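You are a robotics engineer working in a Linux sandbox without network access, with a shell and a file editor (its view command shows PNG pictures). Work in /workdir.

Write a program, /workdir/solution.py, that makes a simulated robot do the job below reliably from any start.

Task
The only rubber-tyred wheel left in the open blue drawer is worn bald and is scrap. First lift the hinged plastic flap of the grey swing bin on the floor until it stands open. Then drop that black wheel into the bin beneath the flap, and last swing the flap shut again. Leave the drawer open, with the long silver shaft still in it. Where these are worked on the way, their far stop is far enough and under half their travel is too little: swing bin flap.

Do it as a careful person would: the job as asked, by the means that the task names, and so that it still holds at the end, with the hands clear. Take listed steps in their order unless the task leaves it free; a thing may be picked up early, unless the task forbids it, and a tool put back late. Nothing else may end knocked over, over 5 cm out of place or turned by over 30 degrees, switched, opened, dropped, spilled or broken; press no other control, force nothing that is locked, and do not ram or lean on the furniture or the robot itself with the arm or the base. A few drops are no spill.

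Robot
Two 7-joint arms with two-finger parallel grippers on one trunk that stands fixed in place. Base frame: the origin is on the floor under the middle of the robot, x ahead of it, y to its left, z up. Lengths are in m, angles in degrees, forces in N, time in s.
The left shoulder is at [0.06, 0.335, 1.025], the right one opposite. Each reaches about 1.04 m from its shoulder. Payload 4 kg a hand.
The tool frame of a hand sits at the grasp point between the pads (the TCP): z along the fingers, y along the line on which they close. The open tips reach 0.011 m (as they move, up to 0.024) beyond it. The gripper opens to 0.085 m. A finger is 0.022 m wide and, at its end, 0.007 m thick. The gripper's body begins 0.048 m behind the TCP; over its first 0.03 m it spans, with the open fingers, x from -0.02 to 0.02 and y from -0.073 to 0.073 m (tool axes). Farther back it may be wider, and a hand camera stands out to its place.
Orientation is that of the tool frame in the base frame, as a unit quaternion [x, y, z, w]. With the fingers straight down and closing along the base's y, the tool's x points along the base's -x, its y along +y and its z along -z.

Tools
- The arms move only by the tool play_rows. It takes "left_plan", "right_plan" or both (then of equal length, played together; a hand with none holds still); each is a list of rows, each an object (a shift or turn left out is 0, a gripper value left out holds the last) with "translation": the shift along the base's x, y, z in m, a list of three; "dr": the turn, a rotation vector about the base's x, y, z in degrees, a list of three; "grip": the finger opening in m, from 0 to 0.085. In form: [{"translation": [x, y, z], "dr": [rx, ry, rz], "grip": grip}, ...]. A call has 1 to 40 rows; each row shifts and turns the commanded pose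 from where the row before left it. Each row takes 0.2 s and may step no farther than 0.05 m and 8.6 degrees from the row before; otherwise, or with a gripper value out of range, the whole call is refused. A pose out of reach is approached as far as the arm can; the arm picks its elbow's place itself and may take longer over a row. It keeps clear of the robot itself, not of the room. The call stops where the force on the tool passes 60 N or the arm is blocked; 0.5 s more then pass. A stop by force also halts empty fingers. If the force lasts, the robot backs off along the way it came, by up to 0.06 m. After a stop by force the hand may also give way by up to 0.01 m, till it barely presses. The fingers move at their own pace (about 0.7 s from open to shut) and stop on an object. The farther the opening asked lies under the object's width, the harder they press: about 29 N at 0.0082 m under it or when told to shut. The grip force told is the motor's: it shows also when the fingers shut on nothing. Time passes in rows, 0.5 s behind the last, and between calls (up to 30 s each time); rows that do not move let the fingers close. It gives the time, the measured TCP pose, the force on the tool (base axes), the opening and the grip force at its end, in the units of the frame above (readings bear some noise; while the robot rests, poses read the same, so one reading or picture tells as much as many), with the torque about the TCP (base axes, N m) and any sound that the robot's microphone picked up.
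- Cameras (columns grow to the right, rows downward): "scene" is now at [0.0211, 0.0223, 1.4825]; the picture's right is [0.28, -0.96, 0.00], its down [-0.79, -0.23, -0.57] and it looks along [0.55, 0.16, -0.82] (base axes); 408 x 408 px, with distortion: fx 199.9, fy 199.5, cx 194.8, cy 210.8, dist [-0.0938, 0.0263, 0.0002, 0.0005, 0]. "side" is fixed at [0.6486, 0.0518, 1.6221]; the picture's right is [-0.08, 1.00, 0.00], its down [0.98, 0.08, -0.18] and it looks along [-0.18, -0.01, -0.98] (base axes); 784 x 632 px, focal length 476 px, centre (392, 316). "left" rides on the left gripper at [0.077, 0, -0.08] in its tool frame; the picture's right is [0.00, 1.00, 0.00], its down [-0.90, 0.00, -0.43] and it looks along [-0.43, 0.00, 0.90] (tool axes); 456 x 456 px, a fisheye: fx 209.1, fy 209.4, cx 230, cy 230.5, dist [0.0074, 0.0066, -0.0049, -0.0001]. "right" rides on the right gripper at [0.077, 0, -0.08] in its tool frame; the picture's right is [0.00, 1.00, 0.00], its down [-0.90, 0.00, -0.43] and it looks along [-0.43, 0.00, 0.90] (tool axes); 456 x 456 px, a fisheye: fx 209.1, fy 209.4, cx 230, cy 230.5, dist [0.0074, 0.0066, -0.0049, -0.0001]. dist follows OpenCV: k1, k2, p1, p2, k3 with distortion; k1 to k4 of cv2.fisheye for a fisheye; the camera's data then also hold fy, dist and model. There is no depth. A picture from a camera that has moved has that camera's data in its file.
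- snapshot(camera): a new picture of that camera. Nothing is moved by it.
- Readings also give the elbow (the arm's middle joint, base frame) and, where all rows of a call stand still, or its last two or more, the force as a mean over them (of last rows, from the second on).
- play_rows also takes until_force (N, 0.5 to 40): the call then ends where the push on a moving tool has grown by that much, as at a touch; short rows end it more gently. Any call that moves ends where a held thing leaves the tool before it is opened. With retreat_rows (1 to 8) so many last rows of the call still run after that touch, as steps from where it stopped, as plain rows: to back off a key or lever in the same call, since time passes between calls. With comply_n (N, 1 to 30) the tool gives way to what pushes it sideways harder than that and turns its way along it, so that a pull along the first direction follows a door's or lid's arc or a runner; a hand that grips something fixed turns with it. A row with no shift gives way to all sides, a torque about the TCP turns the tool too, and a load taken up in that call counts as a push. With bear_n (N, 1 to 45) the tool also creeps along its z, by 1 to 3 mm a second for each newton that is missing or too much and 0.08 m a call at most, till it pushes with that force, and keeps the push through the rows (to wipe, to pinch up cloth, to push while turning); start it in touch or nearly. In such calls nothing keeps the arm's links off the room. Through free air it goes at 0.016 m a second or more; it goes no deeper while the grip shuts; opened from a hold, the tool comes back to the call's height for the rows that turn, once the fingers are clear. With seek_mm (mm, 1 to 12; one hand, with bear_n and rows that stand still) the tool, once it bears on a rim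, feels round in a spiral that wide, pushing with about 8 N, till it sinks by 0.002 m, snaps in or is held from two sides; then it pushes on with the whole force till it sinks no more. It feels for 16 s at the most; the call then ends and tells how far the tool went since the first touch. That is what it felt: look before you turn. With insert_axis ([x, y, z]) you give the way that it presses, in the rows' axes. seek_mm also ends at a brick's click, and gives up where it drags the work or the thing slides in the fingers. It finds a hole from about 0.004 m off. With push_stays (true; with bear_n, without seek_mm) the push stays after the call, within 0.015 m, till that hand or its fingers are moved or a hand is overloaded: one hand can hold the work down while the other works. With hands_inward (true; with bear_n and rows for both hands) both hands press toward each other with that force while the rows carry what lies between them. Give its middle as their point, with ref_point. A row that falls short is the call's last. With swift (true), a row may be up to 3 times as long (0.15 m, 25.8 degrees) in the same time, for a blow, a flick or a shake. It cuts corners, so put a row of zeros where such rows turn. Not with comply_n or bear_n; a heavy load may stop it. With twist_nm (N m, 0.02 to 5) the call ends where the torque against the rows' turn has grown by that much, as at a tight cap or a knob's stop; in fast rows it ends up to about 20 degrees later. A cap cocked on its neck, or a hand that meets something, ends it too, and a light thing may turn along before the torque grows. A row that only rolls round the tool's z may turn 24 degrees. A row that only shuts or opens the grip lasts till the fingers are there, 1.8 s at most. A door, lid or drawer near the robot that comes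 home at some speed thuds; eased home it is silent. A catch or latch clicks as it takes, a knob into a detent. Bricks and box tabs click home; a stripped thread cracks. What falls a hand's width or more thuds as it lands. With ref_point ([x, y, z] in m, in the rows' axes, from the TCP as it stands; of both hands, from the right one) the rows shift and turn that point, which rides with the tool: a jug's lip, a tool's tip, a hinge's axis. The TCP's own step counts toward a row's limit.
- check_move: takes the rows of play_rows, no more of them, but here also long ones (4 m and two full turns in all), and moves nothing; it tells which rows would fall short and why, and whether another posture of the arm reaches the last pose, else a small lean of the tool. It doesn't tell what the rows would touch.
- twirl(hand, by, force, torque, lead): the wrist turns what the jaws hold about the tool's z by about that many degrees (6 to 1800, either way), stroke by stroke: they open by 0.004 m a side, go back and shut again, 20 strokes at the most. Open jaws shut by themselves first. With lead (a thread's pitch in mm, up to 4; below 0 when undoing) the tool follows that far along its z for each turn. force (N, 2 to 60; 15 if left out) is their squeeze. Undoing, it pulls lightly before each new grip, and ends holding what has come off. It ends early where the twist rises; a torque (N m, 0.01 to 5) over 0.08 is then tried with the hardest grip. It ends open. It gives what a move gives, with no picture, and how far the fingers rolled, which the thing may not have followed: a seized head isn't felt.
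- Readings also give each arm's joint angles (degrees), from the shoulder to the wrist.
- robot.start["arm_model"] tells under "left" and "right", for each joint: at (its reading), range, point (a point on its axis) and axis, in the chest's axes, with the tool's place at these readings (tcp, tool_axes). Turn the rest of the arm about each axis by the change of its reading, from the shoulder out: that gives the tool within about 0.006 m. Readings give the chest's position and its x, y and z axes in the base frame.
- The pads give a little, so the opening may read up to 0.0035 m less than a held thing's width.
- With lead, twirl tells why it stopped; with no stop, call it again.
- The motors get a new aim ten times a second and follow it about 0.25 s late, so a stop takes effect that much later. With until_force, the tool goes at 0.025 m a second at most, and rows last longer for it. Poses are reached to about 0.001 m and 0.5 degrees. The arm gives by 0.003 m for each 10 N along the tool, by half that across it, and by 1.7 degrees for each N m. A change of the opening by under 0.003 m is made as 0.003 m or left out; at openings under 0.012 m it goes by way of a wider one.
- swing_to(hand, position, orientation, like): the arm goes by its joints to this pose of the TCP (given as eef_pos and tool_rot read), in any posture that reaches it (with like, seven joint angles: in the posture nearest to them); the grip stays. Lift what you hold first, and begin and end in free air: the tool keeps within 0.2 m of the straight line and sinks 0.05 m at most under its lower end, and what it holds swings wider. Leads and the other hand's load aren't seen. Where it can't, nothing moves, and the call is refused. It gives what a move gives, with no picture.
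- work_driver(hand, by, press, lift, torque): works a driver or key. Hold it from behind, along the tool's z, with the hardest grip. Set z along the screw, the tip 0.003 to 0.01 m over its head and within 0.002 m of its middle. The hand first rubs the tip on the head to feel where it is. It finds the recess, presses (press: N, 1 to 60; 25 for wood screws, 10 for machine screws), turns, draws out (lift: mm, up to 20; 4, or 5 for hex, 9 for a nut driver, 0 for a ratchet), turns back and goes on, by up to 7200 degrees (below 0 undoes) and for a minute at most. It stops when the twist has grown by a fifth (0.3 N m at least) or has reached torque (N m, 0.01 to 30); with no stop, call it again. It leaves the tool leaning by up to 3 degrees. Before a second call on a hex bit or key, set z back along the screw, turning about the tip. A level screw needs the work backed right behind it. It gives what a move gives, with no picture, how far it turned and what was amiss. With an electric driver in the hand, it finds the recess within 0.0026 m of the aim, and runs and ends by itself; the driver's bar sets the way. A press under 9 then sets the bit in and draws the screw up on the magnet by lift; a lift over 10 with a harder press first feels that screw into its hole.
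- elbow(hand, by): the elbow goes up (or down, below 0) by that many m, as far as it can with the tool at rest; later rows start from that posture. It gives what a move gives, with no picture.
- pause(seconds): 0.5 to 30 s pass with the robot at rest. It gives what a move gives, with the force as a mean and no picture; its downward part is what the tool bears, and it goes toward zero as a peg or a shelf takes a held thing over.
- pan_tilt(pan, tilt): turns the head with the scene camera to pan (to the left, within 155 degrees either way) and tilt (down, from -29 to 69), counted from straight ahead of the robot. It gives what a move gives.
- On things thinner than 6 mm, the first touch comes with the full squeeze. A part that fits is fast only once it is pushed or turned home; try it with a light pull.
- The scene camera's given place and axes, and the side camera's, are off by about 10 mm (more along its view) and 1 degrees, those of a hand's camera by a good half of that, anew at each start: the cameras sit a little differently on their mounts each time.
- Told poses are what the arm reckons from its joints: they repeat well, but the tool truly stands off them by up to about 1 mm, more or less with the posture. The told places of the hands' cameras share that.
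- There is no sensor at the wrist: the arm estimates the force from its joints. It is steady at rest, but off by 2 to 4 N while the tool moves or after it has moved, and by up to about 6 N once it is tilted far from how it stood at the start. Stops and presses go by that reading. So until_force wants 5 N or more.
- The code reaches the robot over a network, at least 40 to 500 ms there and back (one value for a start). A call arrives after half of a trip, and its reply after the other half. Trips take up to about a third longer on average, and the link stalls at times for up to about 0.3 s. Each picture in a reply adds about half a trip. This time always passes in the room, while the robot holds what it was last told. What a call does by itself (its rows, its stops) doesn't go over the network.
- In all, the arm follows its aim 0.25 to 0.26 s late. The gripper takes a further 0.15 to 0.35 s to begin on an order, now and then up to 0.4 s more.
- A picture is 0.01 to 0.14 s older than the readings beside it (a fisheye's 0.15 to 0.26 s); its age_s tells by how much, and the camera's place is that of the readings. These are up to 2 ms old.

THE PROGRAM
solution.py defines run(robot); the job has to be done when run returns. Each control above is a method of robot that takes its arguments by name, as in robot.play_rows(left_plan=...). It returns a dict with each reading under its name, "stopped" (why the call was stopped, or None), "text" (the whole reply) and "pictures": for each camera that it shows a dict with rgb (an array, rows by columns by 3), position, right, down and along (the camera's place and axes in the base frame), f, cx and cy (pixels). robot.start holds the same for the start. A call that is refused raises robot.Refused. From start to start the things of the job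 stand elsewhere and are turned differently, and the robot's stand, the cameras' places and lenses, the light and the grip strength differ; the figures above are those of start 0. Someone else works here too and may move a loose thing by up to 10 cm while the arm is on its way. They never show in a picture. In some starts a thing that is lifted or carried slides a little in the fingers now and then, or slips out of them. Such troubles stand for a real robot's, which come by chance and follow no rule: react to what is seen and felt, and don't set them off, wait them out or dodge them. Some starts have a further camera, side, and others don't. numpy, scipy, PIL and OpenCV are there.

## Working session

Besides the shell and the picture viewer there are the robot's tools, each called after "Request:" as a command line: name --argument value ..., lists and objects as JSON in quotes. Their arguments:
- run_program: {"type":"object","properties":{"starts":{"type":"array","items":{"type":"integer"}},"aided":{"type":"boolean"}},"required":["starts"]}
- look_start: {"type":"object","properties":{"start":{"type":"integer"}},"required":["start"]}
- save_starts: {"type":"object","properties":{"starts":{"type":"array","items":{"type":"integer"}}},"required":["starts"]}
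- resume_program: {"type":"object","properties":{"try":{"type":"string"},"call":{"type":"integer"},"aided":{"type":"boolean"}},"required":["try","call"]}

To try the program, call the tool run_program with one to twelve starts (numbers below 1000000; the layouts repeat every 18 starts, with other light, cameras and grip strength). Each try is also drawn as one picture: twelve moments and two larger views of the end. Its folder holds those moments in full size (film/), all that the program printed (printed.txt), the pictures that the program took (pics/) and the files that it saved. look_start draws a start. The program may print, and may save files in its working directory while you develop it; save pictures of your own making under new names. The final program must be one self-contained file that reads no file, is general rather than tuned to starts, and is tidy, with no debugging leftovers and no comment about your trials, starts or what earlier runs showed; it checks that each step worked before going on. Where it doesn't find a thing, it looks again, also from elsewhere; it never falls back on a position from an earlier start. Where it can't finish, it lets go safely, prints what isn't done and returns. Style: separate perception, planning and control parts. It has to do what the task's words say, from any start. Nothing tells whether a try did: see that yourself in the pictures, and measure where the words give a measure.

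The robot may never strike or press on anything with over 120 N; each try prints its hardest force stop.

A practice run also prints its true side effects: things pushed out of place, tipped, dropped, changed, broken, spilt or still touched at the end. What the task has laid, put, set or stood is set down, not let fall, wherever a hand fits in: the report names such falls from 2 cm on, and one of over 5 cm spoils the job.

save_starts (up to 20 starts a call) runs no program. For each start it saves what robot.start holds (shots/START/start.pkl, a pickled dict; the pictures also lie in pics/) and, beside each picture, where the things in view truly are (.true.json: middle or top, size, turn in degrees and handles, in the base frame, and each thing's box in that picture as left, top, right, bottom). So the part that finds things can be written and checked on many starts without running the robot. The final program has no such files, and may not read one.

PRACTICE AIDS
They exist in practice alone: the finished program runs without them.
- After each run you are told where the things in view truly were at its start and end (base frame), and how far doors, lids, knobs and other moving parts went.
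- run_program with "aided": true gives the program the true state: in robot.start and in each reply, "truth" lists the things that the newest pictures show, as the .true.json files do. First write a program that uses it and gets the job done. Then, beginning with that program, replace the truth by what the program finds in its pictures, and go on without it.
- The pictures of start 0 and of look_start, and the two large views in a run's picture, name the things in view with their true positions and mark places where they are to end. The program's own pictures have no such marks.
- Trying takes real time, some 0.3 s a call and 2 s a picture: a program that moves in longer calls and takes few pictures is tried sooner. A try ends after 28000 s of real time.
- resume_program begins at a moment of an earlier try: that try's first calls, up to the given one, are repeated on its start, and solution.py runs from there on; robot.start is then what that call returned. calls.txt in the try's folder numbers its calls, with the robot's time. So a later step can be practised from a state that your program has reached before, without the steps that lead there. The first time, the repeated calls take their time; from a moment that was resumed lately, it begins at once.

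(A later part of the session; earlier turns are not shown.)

```bash
cd /workdir; ls; wc -l parts/*; cat parts/0_head.py parts/1_shapes.py
```

```text
build.sh
dbg.py
dbg16.py
dbuild.sh
debug_tail.py
dev.py
drw.py
drwfit.py
feas.py
feas2.py
fing0.py
fing1.py
lib.py
my
parts
percep1.py
percep2.py
pics
runs
shapefit.py
shots
solution.py
start0
util.txt
   74 parts/0_head.py
  223 parts/1_shapes.py
  448 parts/2_perception.py
  401 parts/3_planning.py
   79 parts/4_control.py
  359 parts/5_job.py
 1584 total
"""Throws the bald wheel from the open drawer into the swing bin.

The flap is lifted by its tab, the wheel is carried over and dropped in, and the flap is pushed shut.
Parts: shapes of the things, perception, planning, control, and the job that ties them together.
Lengths are in m and angles in radians, unless a name says otherwise.
"""
from copy import copy
from dataclasses import astuple, dataclass, field, replace
from itertools import pairwise, product

import cv2
import numpy as np
from scipy.linalg import block_diag
from scipy.ndimage import binary_erosion, binary_opening, gaussian_filter, label, map_coordinates
from scipy.spatial.transform import Rotation

HANDS = ("left", "right")
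EX, EY, UP = np.eye(3)
DEG = np.pi / 180


class Failure(Exception):
    """A step that could not be done."""


def unit(v):
    v = np.asarray(v, float)
    return v / np.maximum(np.linalg.norm(v, axis=-1, keepdims=True), 1e-12)


def vectors(x, y, z):
    return np.stack(np.broadcast_arrays(x, y, z), -1).astype(float)


def grid(*values):
    """Every combination of the values, as one flat array for each of them."""
    return [g.ravel() for g in np.meshgrid(*values, indexing="ij")]


def degrees(first, last, step):
    """Evenly spaced angles, given in degrees, with the last one included."""
    return np.radians(np.arange(first, last + step / 2, step))


def turn(axis, angle):
    """Rotation matrices about one unit axis, for any array of angles."""
    skew = np.cross(np.eye(3), axis)
    angle = np.asarray(angle, float)[..., None, None]
    return np.eye(3) + np.sin(angle) * skew + (1 - np.cos(angle)) * (skew @ skew)


def apply(rot, v):
    return (rot @ np.asarray(v, float)[..., None])[..., 0]


def rotation_between(start, goal):
    """Rotation vectors, in base axes, that take the frames `start` to the frames `goal`."""
    step = goal @ np.swapaxes(start, -1, -2)
    vector = Rotation.from_matrix(step.reshape(-1, 3, 3)).as_rotvec()
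    return vector.reshape(step.shape[:-1])


def tool_frame(along, closing):
    """Tool axes for fingers that point `along` and close as nearly as they can along `closing`."""
    z = unit(along)
    y = unit(closing - z * np.sum(closing * z, -1, keepdims=True))
    return np.stack([np.cross(y, z), y, z], -1)


def box_distance(points, low, high):
    beyond = np.maximum(np.asarray(low) - points, points - np.asarray(high))
    return np.linalg.norm(np.maximum(beyond, 0), axis=-1) + np.minimum(beyond.max(-1), 0)


# ======================================================================================================================
# Shapes
# ======================================================================================================================

FULL_OPENING = 0.085
PAD_HALF_WIDTH, PAD_THICKNESS = 0.011, 0.0067


@dataclass(frozen=True)
class Placed:
    """A thing that stands upright, with a frame of its own on the floor."""
    x: float
    y: float
    yaw: float

    @property
    def axes(self):
        return turn(UP, self.yaw)

    def to_base(self, points):
        return np.asarray(points, float) @ self.axes.T + [self.x, self.y, 0]

    def to_own(self, points):
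        return (np.asarray(points, float) - [self.x, self.y, 0]) @ self.axes


@dataclass(frozen=True)
class Ledge:
    """A flat strip of the shut flap that runs along the hinge. It reaches `out` from its root; `face` is its top."""
    part: str
    root: np.ndarray
    out: np.ndarray
    half_length: float
    width: float = 0.0186
    half_thickness: float = 0.002

    @property
    def face(self):
        return np.cross(self.out, EX)

    def distance(self, points):
        own = (points - self.root) @ np.column_stack([EX, self.out, self.face])
        corner = np.array([self.half_length, self.width, self.half_thickness])
        return box_distance(own, corner * [-1, 0, -1], corner)


@dataclass(frozen=True)
class Bin(Placed):
    """The swing bin. Its x runs along the hinge and its tab is on the -y side; `angle` is how far the flap is up."""
    angle: float = 0.0

    HINGE = np.array([0, 0, 0.484])
    TRAVEL = 62 * DEG
    FLAP_END, FLAP_EDGE = 0.1315, 0.1093
    ARCH_IN, ARCH_OUT = 0.1352, 0.156
    RIM_OUT, RIM_HEIGHT = 0.1277, 0.398
    SLOT_MIDDLE = 0.062
    TAB = Ledge("tab", np.array([0, -0.083, 0.4457]), unit([0, -0.799, 0.602]), 0.037)
    LIP = Ledge("flap", np.array([0, -0.1004, 0.4166]), unit([0, -0.43, -0.903]), FLAP_END, half_thickness=0.001)

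    def half_turned(self):
        """The bin that looks the same but for having its tab on the other side."""
        return replace(self, yaw=self.yaw + np.pi, angle=-self.angle)

    def is_near(self, bin_, distance=0.005):
        """Whether no part of the hood or the flap is much farther than `distance` from where it is on `bin_`."""
        return (np.hypot(self.x - bin_.x, self.y - bin_.y) < distance
                and 0.15 * max(abs(self.yaw - bin_.yaw), abs(self.angle - bin_.angle)) < distance)

    @staticmethod
    def flap_profile(y):
        """Height and slope of the shut flap's outer face."""
        return 0.4897 - 4.76 * y ** 2 - 234 * y ** 4, -9.52 * y - 936 * y ** 3

    @staticmethod
    def arch_profile(y):
        return 0.4949 - 3.72 * y ** 2 - 290 * y ** 4, -7.44 * y - 1160 * y ** 3

    @classmethod
    def swung(cls, points, angle):
        """Where points of the shut flap are once it is up by `angle`."""
        return apply(turn(EX, -np.asarray(angle)), points - cls.HINGE) + cls.HINGE

    @staticmethod
    def _above(profile, y, z, edge):
        """Distance from a vault, below 0 inside of it."""
        foot = np.clip(y, -edge, edge)
        for _ in range(3):
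            height, slope = profile(foot)
            foot = np.clip(foot + 0.6 * (y - foot + (z - height) * slope) / (1 + slope ** 2), -edge, edge)
        height, slope = profile(foot)
        return np.hypot(y - foot, z - height) * np.where((z < height - slope * (foot - y)) & (abs(y) < edge), -1, 1)

    def distance(self, points, angle=None, without=None):
        """Distance of base-frame points from the bin's body, flap and tab; one of these may be left out."""
        own = self.to_own(points)
        x, y, z = abs(own[..., 0]), own[..., 1], own[..., 2]
        side = vectors(x, abs(y), z)
        walls = box_distance(side, [0, self.FLAP_EDGE, 0], [0.16, 0.13, self.RIM_HEIGHT + 0.004])
        inside = box_distance(side, [0, 0, 0], [0.16, 0.13, 0.33])
        arches = np.maximum(self._above(self.arch_profile, y, np.maximum(z, 0.42), 0.116),
                            np.maximum(self.ARCH_IN - x, x - 0.16))
        shut = self.swung(own, -np.asarray(self.angle if angle is None else angle))
        parts = {"body": np.minimum.reduce([walls, inside, arches]),
                 "flap": np.hypot(self._above(self.flap_profile, shut[..., 1], shut[..., 2], self.FLAP_EDGE),
                                  np.maximum(x - self.FLAP_END, 0)),
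                 "tab": self.TAB.distance(shut)}
        return np.minimum.reduce([distance for part, distance in parts.items() if part != without])

    def blocks(self, points):
        """Whether base-frame points lie in the material of the bin or just under the flap's face."""
        own = self.to_own(points)
        x, y, z = abs(own[..., 0]), abs(own[..., 1]), own[..., 2]
        shut = self.swung(own, -self.angle)
        under = self.flap_profile(shut[..., 1])[0] - shut[..., 2]
        flap = (x < self.FLAP_END - 0.001) & (abs(shut[..., 1]) < self.FLAP_EDGE) & (under > 0.001) & (under < 0.015)
        arches = (x > self.ARCH_IN + 0.001) & (x < self.ARCH_OUT) & (z < self.arch_profile(y)[0] - 0.001)
        return flap | arches | ((x < self.ARCH_OUT) & (y < self.RIM_OUT - 0.002) & (z < self.RIM_HEIGHT - 0.003))


@dataclass(frozen=True)
class Drawer(Placed):
    """The open drawer with the bench behind it. Its origin is under the middle of its front; x runs inward."""
    pulled_out: float = 0.28

    BOTTOM, FLOOR, SIDE_TOP, TOP, BENCH_TOP = 0.66, 0.689, 0.777, 0.7865, 0.855
    FRONT_THICKNESS, FRONT_HALF = 0.0172, 0.261
    INNER_FRONT, INNER_HALF, OUTER_HALF = 0.03, 0.2462, 0.258

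    def distance(self, points, without=None):
        """Distance of base-frame points from the drawer and the bench; the drawer's floor may be left out."""
        own = self.to_own(points)
        own[..., 1] = abs(own[..., 1])
        edge = self.pulled_out
        boxes = {"front": ([0, 0, self.BOTTOM], [self.FRONT_THICKNESS, self.FRONT_HALF, self.TOP]),
                 "handle": ([-0.04, 0, 0.714], [0, 0.08, 0.734]),
                 "front wall": ([0, 0, 0.675], [self.INNER_FRONT, self.OUTER_HALF, self.SIDE_TOP]),
                 "sides": ([0, self.INNER_HALF, 0.675], [1, self.OUTER_HALF, self.SIDE_TOP]),
                 "floor": ([0, 0, 0.675], [1, self.OUTER_HALF, self.FLOOR]),
                 "bench top": ([edge, 0, 0.815], [2, 2, self.BENCH_TOP]),
                 "rail": ([edge + 0.02, 0, 0.79], [2, 2, self.BENCH_TOP]),
                 "other drawers": ([edge + 0.02, self.INNER_HALF, 0], [2, 2, self.BENCH_TOP]),
                 "other handles": ([edge - 0.018, 0.4, 0.71], [2, 2, 0.735]),
                 "shelf": ([edge + 0.02, 0, 0], [2, 2, self.BOTTOM]),
                 "things on the bench": ([edge + 0.12, 0, 0], [2, 2, 1.05])}
        return np.minimum.reduce([box_distance(own, *box) for part, box in boxes.items() if part != without])

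    def blocks(self, points):
        return self.distance(points) < -0.001

    def outline(self):
        """Points that span the part of the drawer that sticks out."""
        return self.to_base(vectors(*grid(np.linspace(-0.005, self.pulled_out + 0.02, 8),
                                          np.linspace(-0.265, 0.265, 11), (self.BOTTOM, self.TOP))))


@dataclass(frozen=True)
class Wheel:
    """The wheel, lying flat in the drawer."""
    x: float
    y: float

    RADIUS, WIDTH = 0.035, 0.027

    @property
    def centre(self):
        return np.array([self.x, self.y, Drawer.FLOOR + self.WIDTH / 2])

    def blocks(self, points):
        return np.zeros(points.shape[:-1], bool)


def tip_reach(opening):
    """How far the fingertips stand beyond the TCP: they swing forward on their links as they close."""
    return np.sqrt(0.057 ** 2 - (opening / 2 - 0.006) ** 2) - 0.0328


def tip_middle(opening):
    """How far beyond the TCP the middle of the pads' last, square piece lies."""
    return tip_reach(opening) - PAD_HALF_WIDTH


FINGER_SPHERES = 16
SHUT_TIP_BOXES = np.array([[[-0.011, -PAD_THICKNESS, -0.0265], [0.011, PAD_THICKNESS, 0.011]],     # from their middle
                           [[-0.007, -0.013, -0.03], [0.007, 0.013, 0.002]]])


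def hand_spheres(opening, held=None):
    """The hand as spheres (x, y, z, radius) in the tool frame; the first FINGER_SPHERES are the fingers.

    `held` is the centre of the wheel, where the hand holds it.
    """
    tip, gap, share = tip_reach(opening), opening / 2, opening / FULL_OPENING
    spheres = [(x, side * (gap + 0.0035), tip - back, 0.0037)
               for side, x, back in product((-1, 1), (-0.008, 0.008), (0.003, 0.013, 0.024))]
    spheres += [(0, side * (gap + 0.008), tip - back, 0.007) for side, back in product((-1, 1), (0.013, 0.026))]
    for side in (-1, 1):
        spheres += [(x, side * (gap + 0.011), tip - 0.045, 0.012) for x in (-0.007, 0.007)]
        spheres += [(0, side * (0.035 + 0.03 * share), -0.043, 0.016),
                    (0, side * (0.052 + 0.011 * share), -0.063 - 0.02 * share, 0.016),
                    (0, side * 0.02, -0.072, 0.025),
                    (-0.042, side * 0.008, -0.096, 0.019), (-0.042, side * 0.008, -0.115, 0.019),
                    (0.056, side * 0.03, -0.158, 0.022)]
    spheres += [(0.087, 0, -0.102, 0.022), (0.055, 0, -0.12, 0.015), (0.056, 0, -0.158, 0.022)]
    spheres += [(0, 0, -back, 0.042) for back in (0.128, 0.16, 0.195, 0.23, 0.265)]
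    return np.array(spheres if held is None else spheres + [(*held, Wheel.RADIUS)])


def placed_spheres(position, rot, spheres):
    return position[..., None, :] + spheres[:, :3] @ np.swapaxes(rot, -1, -2)


def in_sight(eye, points, *things):
    """Whether the lines from `points` to `eye` pass all the things."""
    length = np.linalg.norm(eye - points, axis=-1, keepdims=True)
    steps = np.minimum(np.r_[0.005:0.15:0.004, 0.15:0.6:0.012], length)
    line = points[..., None, :] + steps[..., None] * unit(eye - points)[..., None, :]
    clear = np.ones(line.shape[:-2], bool)
    for thing in filter(None, things):
        clear &= ~thing.blocks(line).any(-1)
    return clear
```

```bash
cd /workdir; cat parts/2_perception.py
```

```text
# ======================================================================================================================
# Perception
# ======================================================================================================================

CELL = 0.005                                    # grid of the views from above
WORKSPACE = ((0.1, 1.15), (-0.95, 0.95))        # x and y range in which things are looked for
NO_OFFSET = np.zeros(6)


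class View:
    """One picture with its camera.

    A hand's picture also knows the tool's pose and what the hand hides. Its camera is corrected by `mount`:
    a shift and a small turn in the camera's own axes.
    """

    def __init__(self, name, picture, mount=NO_OFFSET, tool=None, hand=None):
        self.name, self.picture, self.mount, self.tool = name, picture, mount, tool
        self.position = np.array(picture["position"], float)
        self.axes = np.column_stack([picture["right"], picture["down"], picture["along"]])
        self.position, self.axes = self.moved(mount)
        self.focal = np.array([picture["f"], picture.get("fy", picture["f"])])
        self.centre = np.array([picture["cx"], picture["cy"]])
        rgb = cv2.GaussianBlur(picture["rgb"].astype(np.float32), (0, 0), 0.7)
        self.light = np.log(rgb.mean(2) + 8)
        self.warmth = np.log((rgb[..., 0] + 12) / (rgb[..., 2] + 12))
        self.free = np.zeros(self.light.shape, np.float32)
        self.free[3:-3, 3:-3] = 1
        if picture.get("model") == "fisheye":
            rows, columns = np.indices(self.light.shape)
            self.free[np.hypot(columns - self.centre[0], rows - self.centre[1]) > 0.475 * len(rows)] = 0
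        if hand is not None:
            self._hide_spheres(hand[(hand[:, 2] > -0.09) & (hand[:, 0] < 0.03)])

    def _hide_spheres(self, spheres):
        centres = placed_spheres(*self.tool, spheres)
        radii = self.focal[0] * (spheres[:, 3] + 0.004) / np.linalg.norm(centres - self.position, axis=1)
        for pixel, radius in zip(self.project(centres), radii):
            cv2.circle(self.free, (int(pixel[0]), int(pixel[1])), int(1.1 * radius), 0, -1)

    def without(self, thing):
        """The same view with the part of the picture left out that a thing covers."""
        view = copy(self)
        view.free = self.free.copy()
        if thing:
            pixels = np.clip(self.project(thing.outline()), -999, 999).astype(np.int32)
            cv2.fillConvexPoly(view.free, cv2.convexHull(pixels), 0)
        return view

    def moved(self, offset):
        return self.position + self.axes @ offset[:3], self.axes @ Rotation.from_rotvec(offset[3:]).as_matrix()

    def project(self, points, offset=NO_OFFSET):
        position, axes = self.moved(offset)
        own = (points - position) @ axes
        flat, depth = own[..., :2], own[..., 2:]
        model, k = self.picture.get("model"), self.picture.get("dist")
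        if model == "fisheye":
            radius = np.maximum(np.linalg.norm(flat, axis=-1, keepdims=True), 1e-9)
            angle = np.minimum(np.arctan2(radius, depth), 1.5)
            flat = flat / radius * angle * np.polyval([k[3], k[2], k[1], k[0], 1], angle ** 2)
        else:
            flat = flat / np.maximum(depth, 1e-3)
            if model == "radial":
                square = np.minimum(np.sum(flat ** 2, -1, keepdims=True), 4)
                flat = flat * np.polyval([k[4], k[1], k[0], 1], square)
        return self.centre + self.focal * flat

    @staticmethod
    def read(image, pixels):
        return map_coordinates(image, [pixels[..., 1], pixels[..., 0]], order=1, mode="constant")

    def shows(self, points):
        return self.read(self.free, self.project(points)) > 0.99

    def lay_out(self, points):
        """Light, warmth and validity at a grid of points."""
        pixels = self.project(points).astype(np.float32)
        light, warmth, free = (cv2.remap(image, pixels[..., 0], pixels[..., 1], cv2.INTER_LINEAR)
                               for image in (self.light, self.warmth, self.free))
        return light, warmth, free > 0.99

    def colour_cast(self):
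        """The warmth of the greyish parts of the picture."""
        warmth = self.warmth[self.free > 0]
        return np.median(warmth[abs(warmth - np.percentile(warmth, 35)) < 0.15])


@dataclass
class Edges:
    """Points on a thing's edges with the edges' directions.

    `darker` points to an edge's dark side, or is zero where that varies. Where `tinted`, it means the bluer side.
    """
    points: np.ndarray
    along: np.ndarray
    darker: np.ndarray
    tinted: np.ndarray

    @classmethod
    def of(cls, curves, tinted=False):
        """From (points, darker) pairs, one for each curve."""
        points = np.vstack([curve for curve, _ in curves])
        along = np.vstack([unit(np.gradient(curve, axis=0)) for curve, _ in curves])
        darker = np.vstack([np.zeros_like(curve) + darker for curve, darker in curves])
        return cls(points, along, darker, np.full(len(points), tinted))

    def placed(self, position, rot):
        return Edges(self.points @ rot.T + position, self.along @ rot.T, self.darker @ rot.T, self.tinted)

    def __getitem__(self, chosen):
        return Edges(*(part[chosen] for part in vars(self).values()))

    def __add__(self, other):
        return Edges(*(np.concatenate(pair) for pair in zip(vars(self).values(), vars(other).values())))


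def finger_edges():
    """The edges of the open pads' metal backs and rubber faces as the hand's camera sees them, in the tool frame."""
    tip, gap, near = tip_reach(FULL_OPENING), FULL_OPENING / 2, PAD_HALF_WIDTH
    share, across = np.linspace(0.12, 0.88, 8), np.linspace(0.0029, 0.0051, 3)
    along, curves = tip - 0.003 - 0.0345 * share, []
    for side in (-1, 1):
        curves += [(vectors(near, side * (gap + 0.0012), along), -side * EY),
                   (vectors(near, side * (gap + PAD_THICKNESS), along), 0),
                   (vectors(near, side * (gap + across), tip - 0.003), 0),
                   (vectors(near, side * (gap + across), tip - 0.0375), -UP),
                   (vectors(0.0005 - near, side * gap, along), EX),
                   (vectors(near * (1 - 2 * share), side * gap, tip - 0.0004), -UP)]
    return Edges.of(curves)


def bin_edges(bin_, eye=None):
    across, along = np.linspace(-0.101, 0.101, 19), np.linspace(-0.11, 0.11, 13)
    hood, flap = [], []
    for side in (-1, 1):
        hood += [(vectors(side * Bin.ARCH_IN, across, Bin.arch_profile(across)[0]), -side * EX),
                 (vectors(side * Bin.ARCH_OUT, across[3:-3], Bin.arch_profile(across[3:-3])[0]), 0),
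                 (vectors(along, side * Bin.RIM_OUT, Bin.RIM_HEIGHT), 0)]
        flap += [(vectors(side * Bin.FLAP_END, across, Bin.flap_profile(across)[0]), side * EX * (bin_.angle < 3 * DEG)),
                 (vectors(along, side * Bin.FLAP_EDGE, Bin.flap_profile(Bin.FLAP_EDGE)[0]), 0)]
    swung = Edges.of(flap).placed(-Bin.HINGE, np.eye(3)).placed(Bin.HINGE, turn(EX, -bin_.angle))
    return (Edges.of(hood) + swung).placed([bin_.x, bin_.y, 0], bin_.axes)


def drawer_edges(drawer, eye=None):
    across, inward = np.linspace(-0.23, 0.23, 21), np.linspace(0.04, 0.25, 15)
    paint = [(vectors(Drawer.FRONT_THICKNESS, across, Drawer.TOP), -EX)]
    curves = [(vectors(0, across, Drawer.TOP), 0), (vectors(drawer.pulled_out, across[::2], Drawer.BENCH_TOP), -EX)]
    for side in (-1, 1):
        paint += [(vectors(np.linspace(0.004, 0.014, 3), side * Drawer.FRONT_HALF, Drawer.TOP), -side * EY)]
        curves += [(vectors(inward, side * Drawer.INNER_HALF, Drawer.SIDE_TOP), -side * EY),
                   (vectors(inward, side * Drawer.OUTER_HALF, Drawer.SIDE_TOP), side * EY)]
    return (Edges.of(paint, tinted=True) + Edges.of(curves)).placed([drawer.x, drawer.y, 0], drawer.axes)


def wheel_edges(wheel, eye):
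    """The tyre's outline: its upper shoulder on the far side and its lower shoulder on the near side."""
    around = degrees(0, 354, 6)
    outward, sight = vectors(np.cos(around), np.sin(around), 0), unit(wheel.centre - eye)
    normal = unit(outward * -sight[2] + (outward @ sight)[:, None] * UP)
    shoulder = 0.004
    ring = (Wheel.RADIUS - shoulder) * outward + np.sign(normal[:, 2:]) * (Wheel.WIDTH / 2 - shoulder) * UP
    return Edges(wheel.centre + ring + shoulder * normal, np.cross(UP, outward), -outward, np.zeros(len(around), bool))


def edge_normals(view, edges, offset=NO_OFFSET):
    """Pixels of the edge points, the edges' normals there, and on which side of them it is darker (1, -1 or 0)."""
    pixels = view.project(edges.points, offset)
    normal = unit(view.project(edges.points + 0.001 * edges.along, offset) - pixels)[:, ::-1] * [-1, 1]
    darker = np.sum((view.project(edges.points + 0.001 * edges.darker, offset) - pixels) * normal, 1)
    return pixels, normal, np.sign(darker) * (abs(darker) > 0.05)


def match_edges(view, edges, reach, offset):
    """The nearest clear edge within `reach` pixels of each model point: pixels, normals, and whether there is one."""
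    pixels, normal, dark_side = edge_normals(view, edges, offset)
    shifts = np.arange(-reach - 0.5, reach + 0.51, 0.25)
    band = (pixels[:, None, None] + shifts[:, None, None] * normal[:, None, None]
            + np.arange(-2, 3)[:, None] * (normal[:, ::-1] * [1, -1])[:, None, None])
    light, warmth = (view.read(image, band).mean(2) for image in (view.light, view.warmth))
    light, warmth, shifts = light[:, 4:] - light[:, :-4], warmth[:, 4:] - warmth[:, :-4], shifts[2:-2]
    signed = -dark_side[:, None] * np.where(edges.tinted[:, None], warmth, light)
    contrast = np.where(dark_side[:, None], signed, np.hypot(light, warmth))
    peak = (contrast >= np.roll(contrast, 1, 1)) & (contrast > np.roll(contrast, -1, 1)) & (contrast > 0.02)
    peak[:, [0, -1]] = False
    merit = peak * np.sqrt(abs(contrast)) * np.exp(-(shifts / reach) ** 2)
    return pixels + shifts[merit.argmax(1), None] * normal, normal, peak.any(1)


@dataclass(frozen=True)
class Belief:
    """One joint estimate of the bin, the drawer, the wheel, and how the hands' cameras really sit on their mounts.

    A picture refines it by drawing the projected edges of a model onto the edges that the picture shows.
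    Of the edge points that the last picture should have shown (`seen`), it did show `met`.
    """
    mean: np.ndarray
    covariance: np.ndarray
    known: frozenset = frozenset()
    seen: int = 0
    met: int = 0

    SLOTS = {"bin": np.r_[0:4], "drawer": np.r_[4:8], "wheel": np.r_[8:10], "left": np.r_[10:16], "right": np.r_[16:22]}
    MODELS = {"bin": (Bin, bin_edges), "drawer": (Drawer, drawer_edges), "wheel": (Wheel, wheel_edges)}
    MOUNT_SPREAD = np.array([0.004, 0.004, 0.007] + [0.55 * DEG] * 3)
    PICTURE_SPREAD = np.array([0.0006] * 3 + [0.15 * DEG] * 3)

    @classmethod
    def blank(cls):
        return cls(np.zeros(22), np.diag(np.r_[np.ones(10), cls.MOUNT_SPREAD, cls.MOUNT_SPREAD] ** 2))

    def __getitem__(self, name):
        return self.MODELS[name][0](*self.mean[self.SLOTS[name]]) if name in self.known else None

    @property
    def agreement(self):
        return self.met / max(self.seen, 25)

    def mount(self, hand):
        return self.mean[self.SLOTS[hand]]

    def assuming(self, name, values, spread):
        """The same belief with one part of it started afresh."""
        slot, mean, covariance = self.SLOTS[name], self.mean.copy(), self.covariance.copy()
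        mean[slot] = values
        covariance[slot] = covariance[:, slot] = 0
        covariance[slot, slot] = np.square(spread)
        return Belief(mean, covariance, self.known | {name})

    def calibrated(self, view):
        """With the camera's mount found from the open fingers in its picture."""
        edges = finger_edges().placed(*view.tool)
        shifts = np.column_stack(grid(*[np.arange(-0.015, 0.0151, 0.001)] * 2, np.arange(-0.026, 0.0261, 0.002)))
        _, normal, dark_side = edge_normals(view, edges)
        pixels = view.project(edges.points - (shifts @ view.axes.T)[:, None])
        step = view.read(view.light, pixels - 1.5 * normal) - view.read(view.light, pixels + 1.5 * normal)
        contrast = np.where(dark_side, dark_side * step, abs(step))
        shift = shifts[np.argmax(np.sum(contrast / (abs(contrast) + 0.15), 1))]
        guess = self.assuming(view.name, view.mount + np.r_[shift, 0, 0, 0], self.MOUNT_SPREAD)
        return guess._fitted(view, [], lambda _: edges, lambda _: np.ones(len(edges.points), bool), 3)

    def refined(self, name, view, guess, spread, reach):
        """With a thing fitted to a hand's picture, from a guess that is at most `reach` pixels off."""
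        kind, edges_of = self.MODELS[name]

        def edges_at(values):
            return edges_of(kind(*values), view.position)

        def seen_at(values):
            points = edges_at(values).points
            others = [] if name == "drawer" else [self["drawer"]]
            return view.shows(points) & in_sight(view.position, points, kind(*values), *others)

        return self.assuming(name, astuple(guess), spread)._fitted(view, self.SLOTS[name], edges_at, seen_at, reach)

    def _fitted(self, view, slot, edges_at, seen_at, reach):
        """Iterated Kalman update with robust weights; six more unknowns take up this one picture's own error."""
        size, mount = len(self.mean), self.SLOTS[view.name]
        start = np.r_[self.mean, NO_OFFSET]
        prior = block_diag(np.linalg.inv(self.covariance), np.diag(self.PICTURE_SPREAD ** -2.0))
        state = start.copy()
        for done, radius in enumerate(np.geomspace(reach, 2, 9)):
            values, offset = state[slot], state[mount] - view.mount + state[size:]
            if done % 4 == 0:
                seen = seen_at(values)
            if seen.sum() < 12:
                return self
            edges = edges_at(values)[seen]
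            found, normal, matched = match_edges(view, edges, radius, offset)

            def misfit(points, camera_offset):
                return np.sum((view.project(points, camera_offset) - found) * normal, 1)

            error, slopes = misfit(edges.points, offset), np.zeros((seen.sum(), len(state)))
            for column, step in zip(slot, 1e-6 * np.eye(len(slot))):
                slopes[:, column] = (misfit(edges_at(values + step).points[seen], offset) - error) / 1e-6
            for column, step in zip(mount, 1e-6 * np.eye(6)):
                slopes[:, column] = (misfit(edges.points, offset + step) - error) / 1e-6
            slopes[:, size:] = slopes[:, mount]
            change = np.zeros(len(state))
            for _ in range(4):
                weight = 0.7 * matched / (1 + ((error + slopes @ change) / (0.3 * radius)) ** 2)
                information = prior + slopes.T @ (weight[:, None] * slopes)
                change = -np.linalg.solve(information, slopes.T @ (weight * error) + prior @ (state - start))
            state = state + change
        met = np.sum(matched & (abs(error + slopes @ change) < 1.0))
        return Belief(state[:size], np.linalg.inv(information)[:size, :size], self.known, seen.sum(), met)


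def best_fit(beliefs, needed):
    """The fit that the picture bears out best, or None if it bears out none."""
    good = [belief for belief in beliefs if belief.agreement >= needed]
    return max(good, key=lambda belief: belief.met - 0.6 * belief.seen, default=None)


def floor_grid(area, cell=CELL):
    (x0, x1), (y0, y1) = area
    return np.meshgrid(np.arange(x0, x1, cell), np.arange(y0, y1, cell), indexing="ij")


def best_places(scores, xs, ys, yaws, count, apart):
    """The highest peaks of a (yaw, x, y) score array that lie apart, as (x, y, yaw, score)."""
    flat, places = scores.max(0), []
    for _ in range(count):
        i, j = np.unravel_index(flat.argmax(), flat.shape)
        places.append((xs[i, j], ys[i, j], yaws[scores[:, i, j].argmax()], flat[i, j]))
        flat = np.where(np.hypot(xs - xs[i, j], ys - ys[i, j]) < apart, -np.inf, flat)
    return places


def search_drawer(views):
    """Rough places of the front that sticks out: a line of a drawer's width with blue before and wood behind it."""
    xs, ys = floor_grid(WORKSPACE)
    border = np.zeros(xs.shape, np.float32)
    for view in views:
        _, warmth, free = view.lay_out(vectors(xs, ys, Drawer.TOP))
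        warmth = warmth - view.colour_cast()
        blue, wood = (free * np.clip((sign * warmth - 0.08) / 0.12, 0, 1) for sign in (-1, 1))
        border = np.maximum(border, np.minimum(np.roll(blue, 3, 0), np.roll(wood, -3, 0)))
    yaws, around, scores = degrees(-36, 36, 2), vectors(*floor_grid([(-0.35, 0.3501)] * 2), 0), []
    for yaw in yaws:
        own = around @ turn(UP, yaw)
        line = np.exp(-((own[..., 0] - Drawer.FRONT_THICKNESS) / 0.008) ** 2)
        within, beside = line * (abs(own[..., 1]) < Drawer.OUTER_HALF), line * (abs(own[..., 1]) < 0.34)
        scores.append(cv2.filter2D(border, -1, (2 * within - beside) / within.sum(), borderType=cv2.BORDER_CONSTANT))
    places = sorted(best_places(np.array(scores), xs, ys, yaws, 8, 0.2), key=lambda place: 1.5 * place[0] - place[3])
    return [Drawer(x, y, yaw) for x, y, yaw, score in places if score > 0.45]


def search_bin(views, area=WORKSPACE, angle=0.0, apart=0.03):
    """Rough places of the bin, best first: where a grey patch has edges that run like those of its hood and flap."""
    margin = round(0.2 / CELL)
    xs, ys = floor_grid([(low - 0.2, high + 0.2) for low, high in area])
    shape = Bin(0, 0, 0, angle)
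    edges = bin_edges(shape)
    edges = edges[in_sight(3 * UP, edges.points, shape) & (abs(edges.along[:, 2]) < 0.75)]
    levels, level_of = np.unique(np.round(edges.points[:, 2] / 0.015), return_inverse=True)
    runs, coloured = np.zeros((len(levels),) + xs.shape, np.complex64), np.zeros(xs.shape, np.float32)
    for view in views:
        for run_at_level, level in zip(runs, levels):
            light, warmth, free = view.lay_out(vectors(xs, ys, 0.015 * level))
            slope = (cv2.Sobel(light, -1, 0, 1) + 1j * cv2.Sobel(light, -1, 1, 0)) / 8
            doubled = binary_erosion(free) * slope ** 2 / (abs(slope) ** 2 + 0.025 ** 2)
            run_at_level += gaussian_filter(doubled, 1) / len(views)
        coloured += free * np.clip(abs(warmth - view.colour_cast()) / 0.2 - 1, 0, 1) / len(views)
    yaws, inner = degrees(0, 356 if angle > 5 * DEG else 176, 4), (slice(margin, -margin),) * 2
    scores = np.zeros((len(yaws),) + xs[inner].shape, np.float32)
    for score, yaw in zip(scores, yaws):
        turned = edges.placed(0, turn(UP, yaw))
        expected = np.conj(-(turned.along[:, 0] + 1j * turned.along[:, 1]) ** 2).astype(np.complex64)
        for (i, j), level, direction in zip(np.round(turned.points[:, :2] / CELL).astype(int), level_of, expected):
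            score += (runs[level, margin + i:i - margin, margin + j:j - margin] * direction).real
    scores = scores / len(edges.points) - 0.3 * cv2.blur(coloured, (36, 36))[inner]
    places = best_places(scores, xs[inner], ys[inner], yaws, 3, apart)
    return [Bin(x, y, yaw, angle) for x, y, yaw, score in places if score > 0.12]


def locate_drawer(belief, view):
    """The belief with the drawer fitted to a hand's view from above it, or None."""
    guesses = [belief["drawer"]] + search_drawer([view])[:1]
    return best_fit([belief.refined("drawer", view, guess, [0.02, 0.02, 3 * DEG, 0.01], 8) for guess in guesses], 0.7)


def follow_bin(belief, view, angle=None):
    """The belief with the bin fitted to a hand's view, if it is still about where it was; else None."""
    guess = belief["bin"] if angle is None else replace(belief["bin"], angle=angle)
    return best_fit([belief.refined("bin", view, guess, [0.003, 0.003, 1.5 * DEG, 2 * DEG], 6)], 0.72)


def locate_bin(belief, view, angles):
    """The belief with the bin fitted to a hand's view of all of it, or None. The flap is near one of the `angles`."""
    before = belief["bin"]
    near = ((before.x - 0.18, before.x + 0.18), (before.y - 0.18, before.y + 0.18))
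    places = [before] + search_bin([view.without(belief["drawer"])], near, angles[0])
    fits = []
    for angle, place in product(angles, places):
        half_turns = round((before.yaw - place.yaw) / np.pi) if angles[0] <= 5 * DEG else 0
        guess = replace(place, yaw=place.yaw + np.pi * half_turns, angle=angle)
        fits.append(belief.refined("bin", view, guess, [0.008, 0.008, 3 * DEG, 4 * DEG], 6))
    return best_fit(fits, 0.72)


def tab_points(bin_):
    return bin_.to_base(Bin.swung(Bin.TAB.root + 0.01 * Bin.TAB.out + np.linspace(-0.03, 0.03, 5)[:, None] * EX, bin_.angle))


def tab_signal(view, bin_, drawer):
    """How much the picture differs, where the tab should be, from the smooth flap beside it; None if it is hidden."""
    middle, hinge_axis = tab_points(bin_)[2], bin_.axes[:, 0]
    across = np.arange(-0.018, 0.0181, 0.001)[:, None, None] * unit(np.cross(middle - view.position, hinge_axis))
    along = np.arange(-0.08, 0.0801, 0.002)
    line = middle + along[:, None] * hinge_axis
    shown = view.shows(line) & in_sight(view.position, line, bin_, drawer)
    on_tab, beside = shown & (abs(along) < 0.03), shown & (abs(along) > 0.05)
    if min(on_tab.sum(), beside.sum()) < 10:
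        return None
    light = view.read(view.light, view.project(line + across))
    difference = light[:, on_tab].mean(1) - light[:, beside].mean(1)
    return np.std(difference - gaussian_filter(difference, 8, mode="nearest"))


def tab_side(signals):
    """Which of two sides has the tab (0 or 1), from pairs of their signals in several views; None if it is unsure."""
    first, second = (max((pair[side] for pair in signals if pair[side] is not None), default=None) for side in (0, 1))
    if first is None or second is None or max(first, second) < max(2.5 * min(first, second), 0.012):
        return None
    return int(second > first)


def drawer_floor(view, drawer, height):
    """A fine grid over the inside of the drawer: points, light, warmth, and whether the picture shows them."""
    inside = ((Drawer.INNER_FRONT, drawer.pulled_out + 0.08), (-Drawer.INNER_HALF, Drawer.INNER_HALF))
    points = drawer.to_base(vectors(*floor_grid(inside, CELL / 2), Drawer.FLOOR + height))
    light, warmth, free = view.lay_out(points)
    coarse = in_sight(view.position, points[::4, ::4], drawer).astype(np.uint8)
    free &= cv2.resize(coarse, free.shape[::-1], interpolation=cv2.INTER_NEAREST) > 0
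    return points, light, warmth, free


def locate_wheel(belief, view):
    """The belief with the wheel fitted to a hand's view into the drawer, or None: it is the dark disc on the wood."""
    points, light, warmth, free = drawer_floor(view, belief["drawer"], Wheel.WIDTH / 2)
    if not free.any():
        return None
    dark = (np.clip((np.percentile(light[free], 70) - light - 0.4) / 0.5, 0, 1)
            * np.clip((np.median(warmth[free]) - warmth + 0.1) / 0.15, 0, 1))
    radius = np.hypot(*floor_grid([(-0.055, 0.0551)] * 2, CELL / 2))
    tyre, around = (radius > 0.012) & (radius < Wheel.RADIUS), (radius > 0.043) & (radius < 0.055)
    score = cv2.filter2D((dark * free).astype(np.float32), -1, tyre / tyre.sum() - around / around.sum(),
                         borderType=cv2.BORDER_CONSTANT)
    places = best_places(score[None], points[..., 0], points[..., 1], [0], 2, 0.05)
    return best_fit([belief.refined("wheel", view, Wheel(x, y), [0.01, 0.01], 8)
                     for x, y, _, score in places if score > 0.25], 0.6)


def find_clutter(view, drawer, wheel):
    """Spheres over whatever else lies in the drawer: narrow things that are paler than its wood."""
    points, _, warmth, free = drawer_floor(view, drawer, 0.0065)
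    warmth = gaussian_filter(np.where(free, warmth, np.median(warmth[free])), 0.8)
    paler = cv2.morphologyEx(warmth, cv2.MORPH_BLACKHAT, np.ones((11, 11), np.uint8)) > 0.07
    paler &= binary_erosion(free, iterations=3) & (np.linalg.norm(points - wheel.centre, axis=-1) > 0.045)
    patches, _ = label(binary_opening(paler))
    large = (patches > 0) & (np.bincount(patches.ravel())[patches] > 50)
    centres = points[::2, ::2][binary_erosion(large)[::2, ::2]]
    return np.column_stack([centres, np.full(len(centres), 0.0055)])
```

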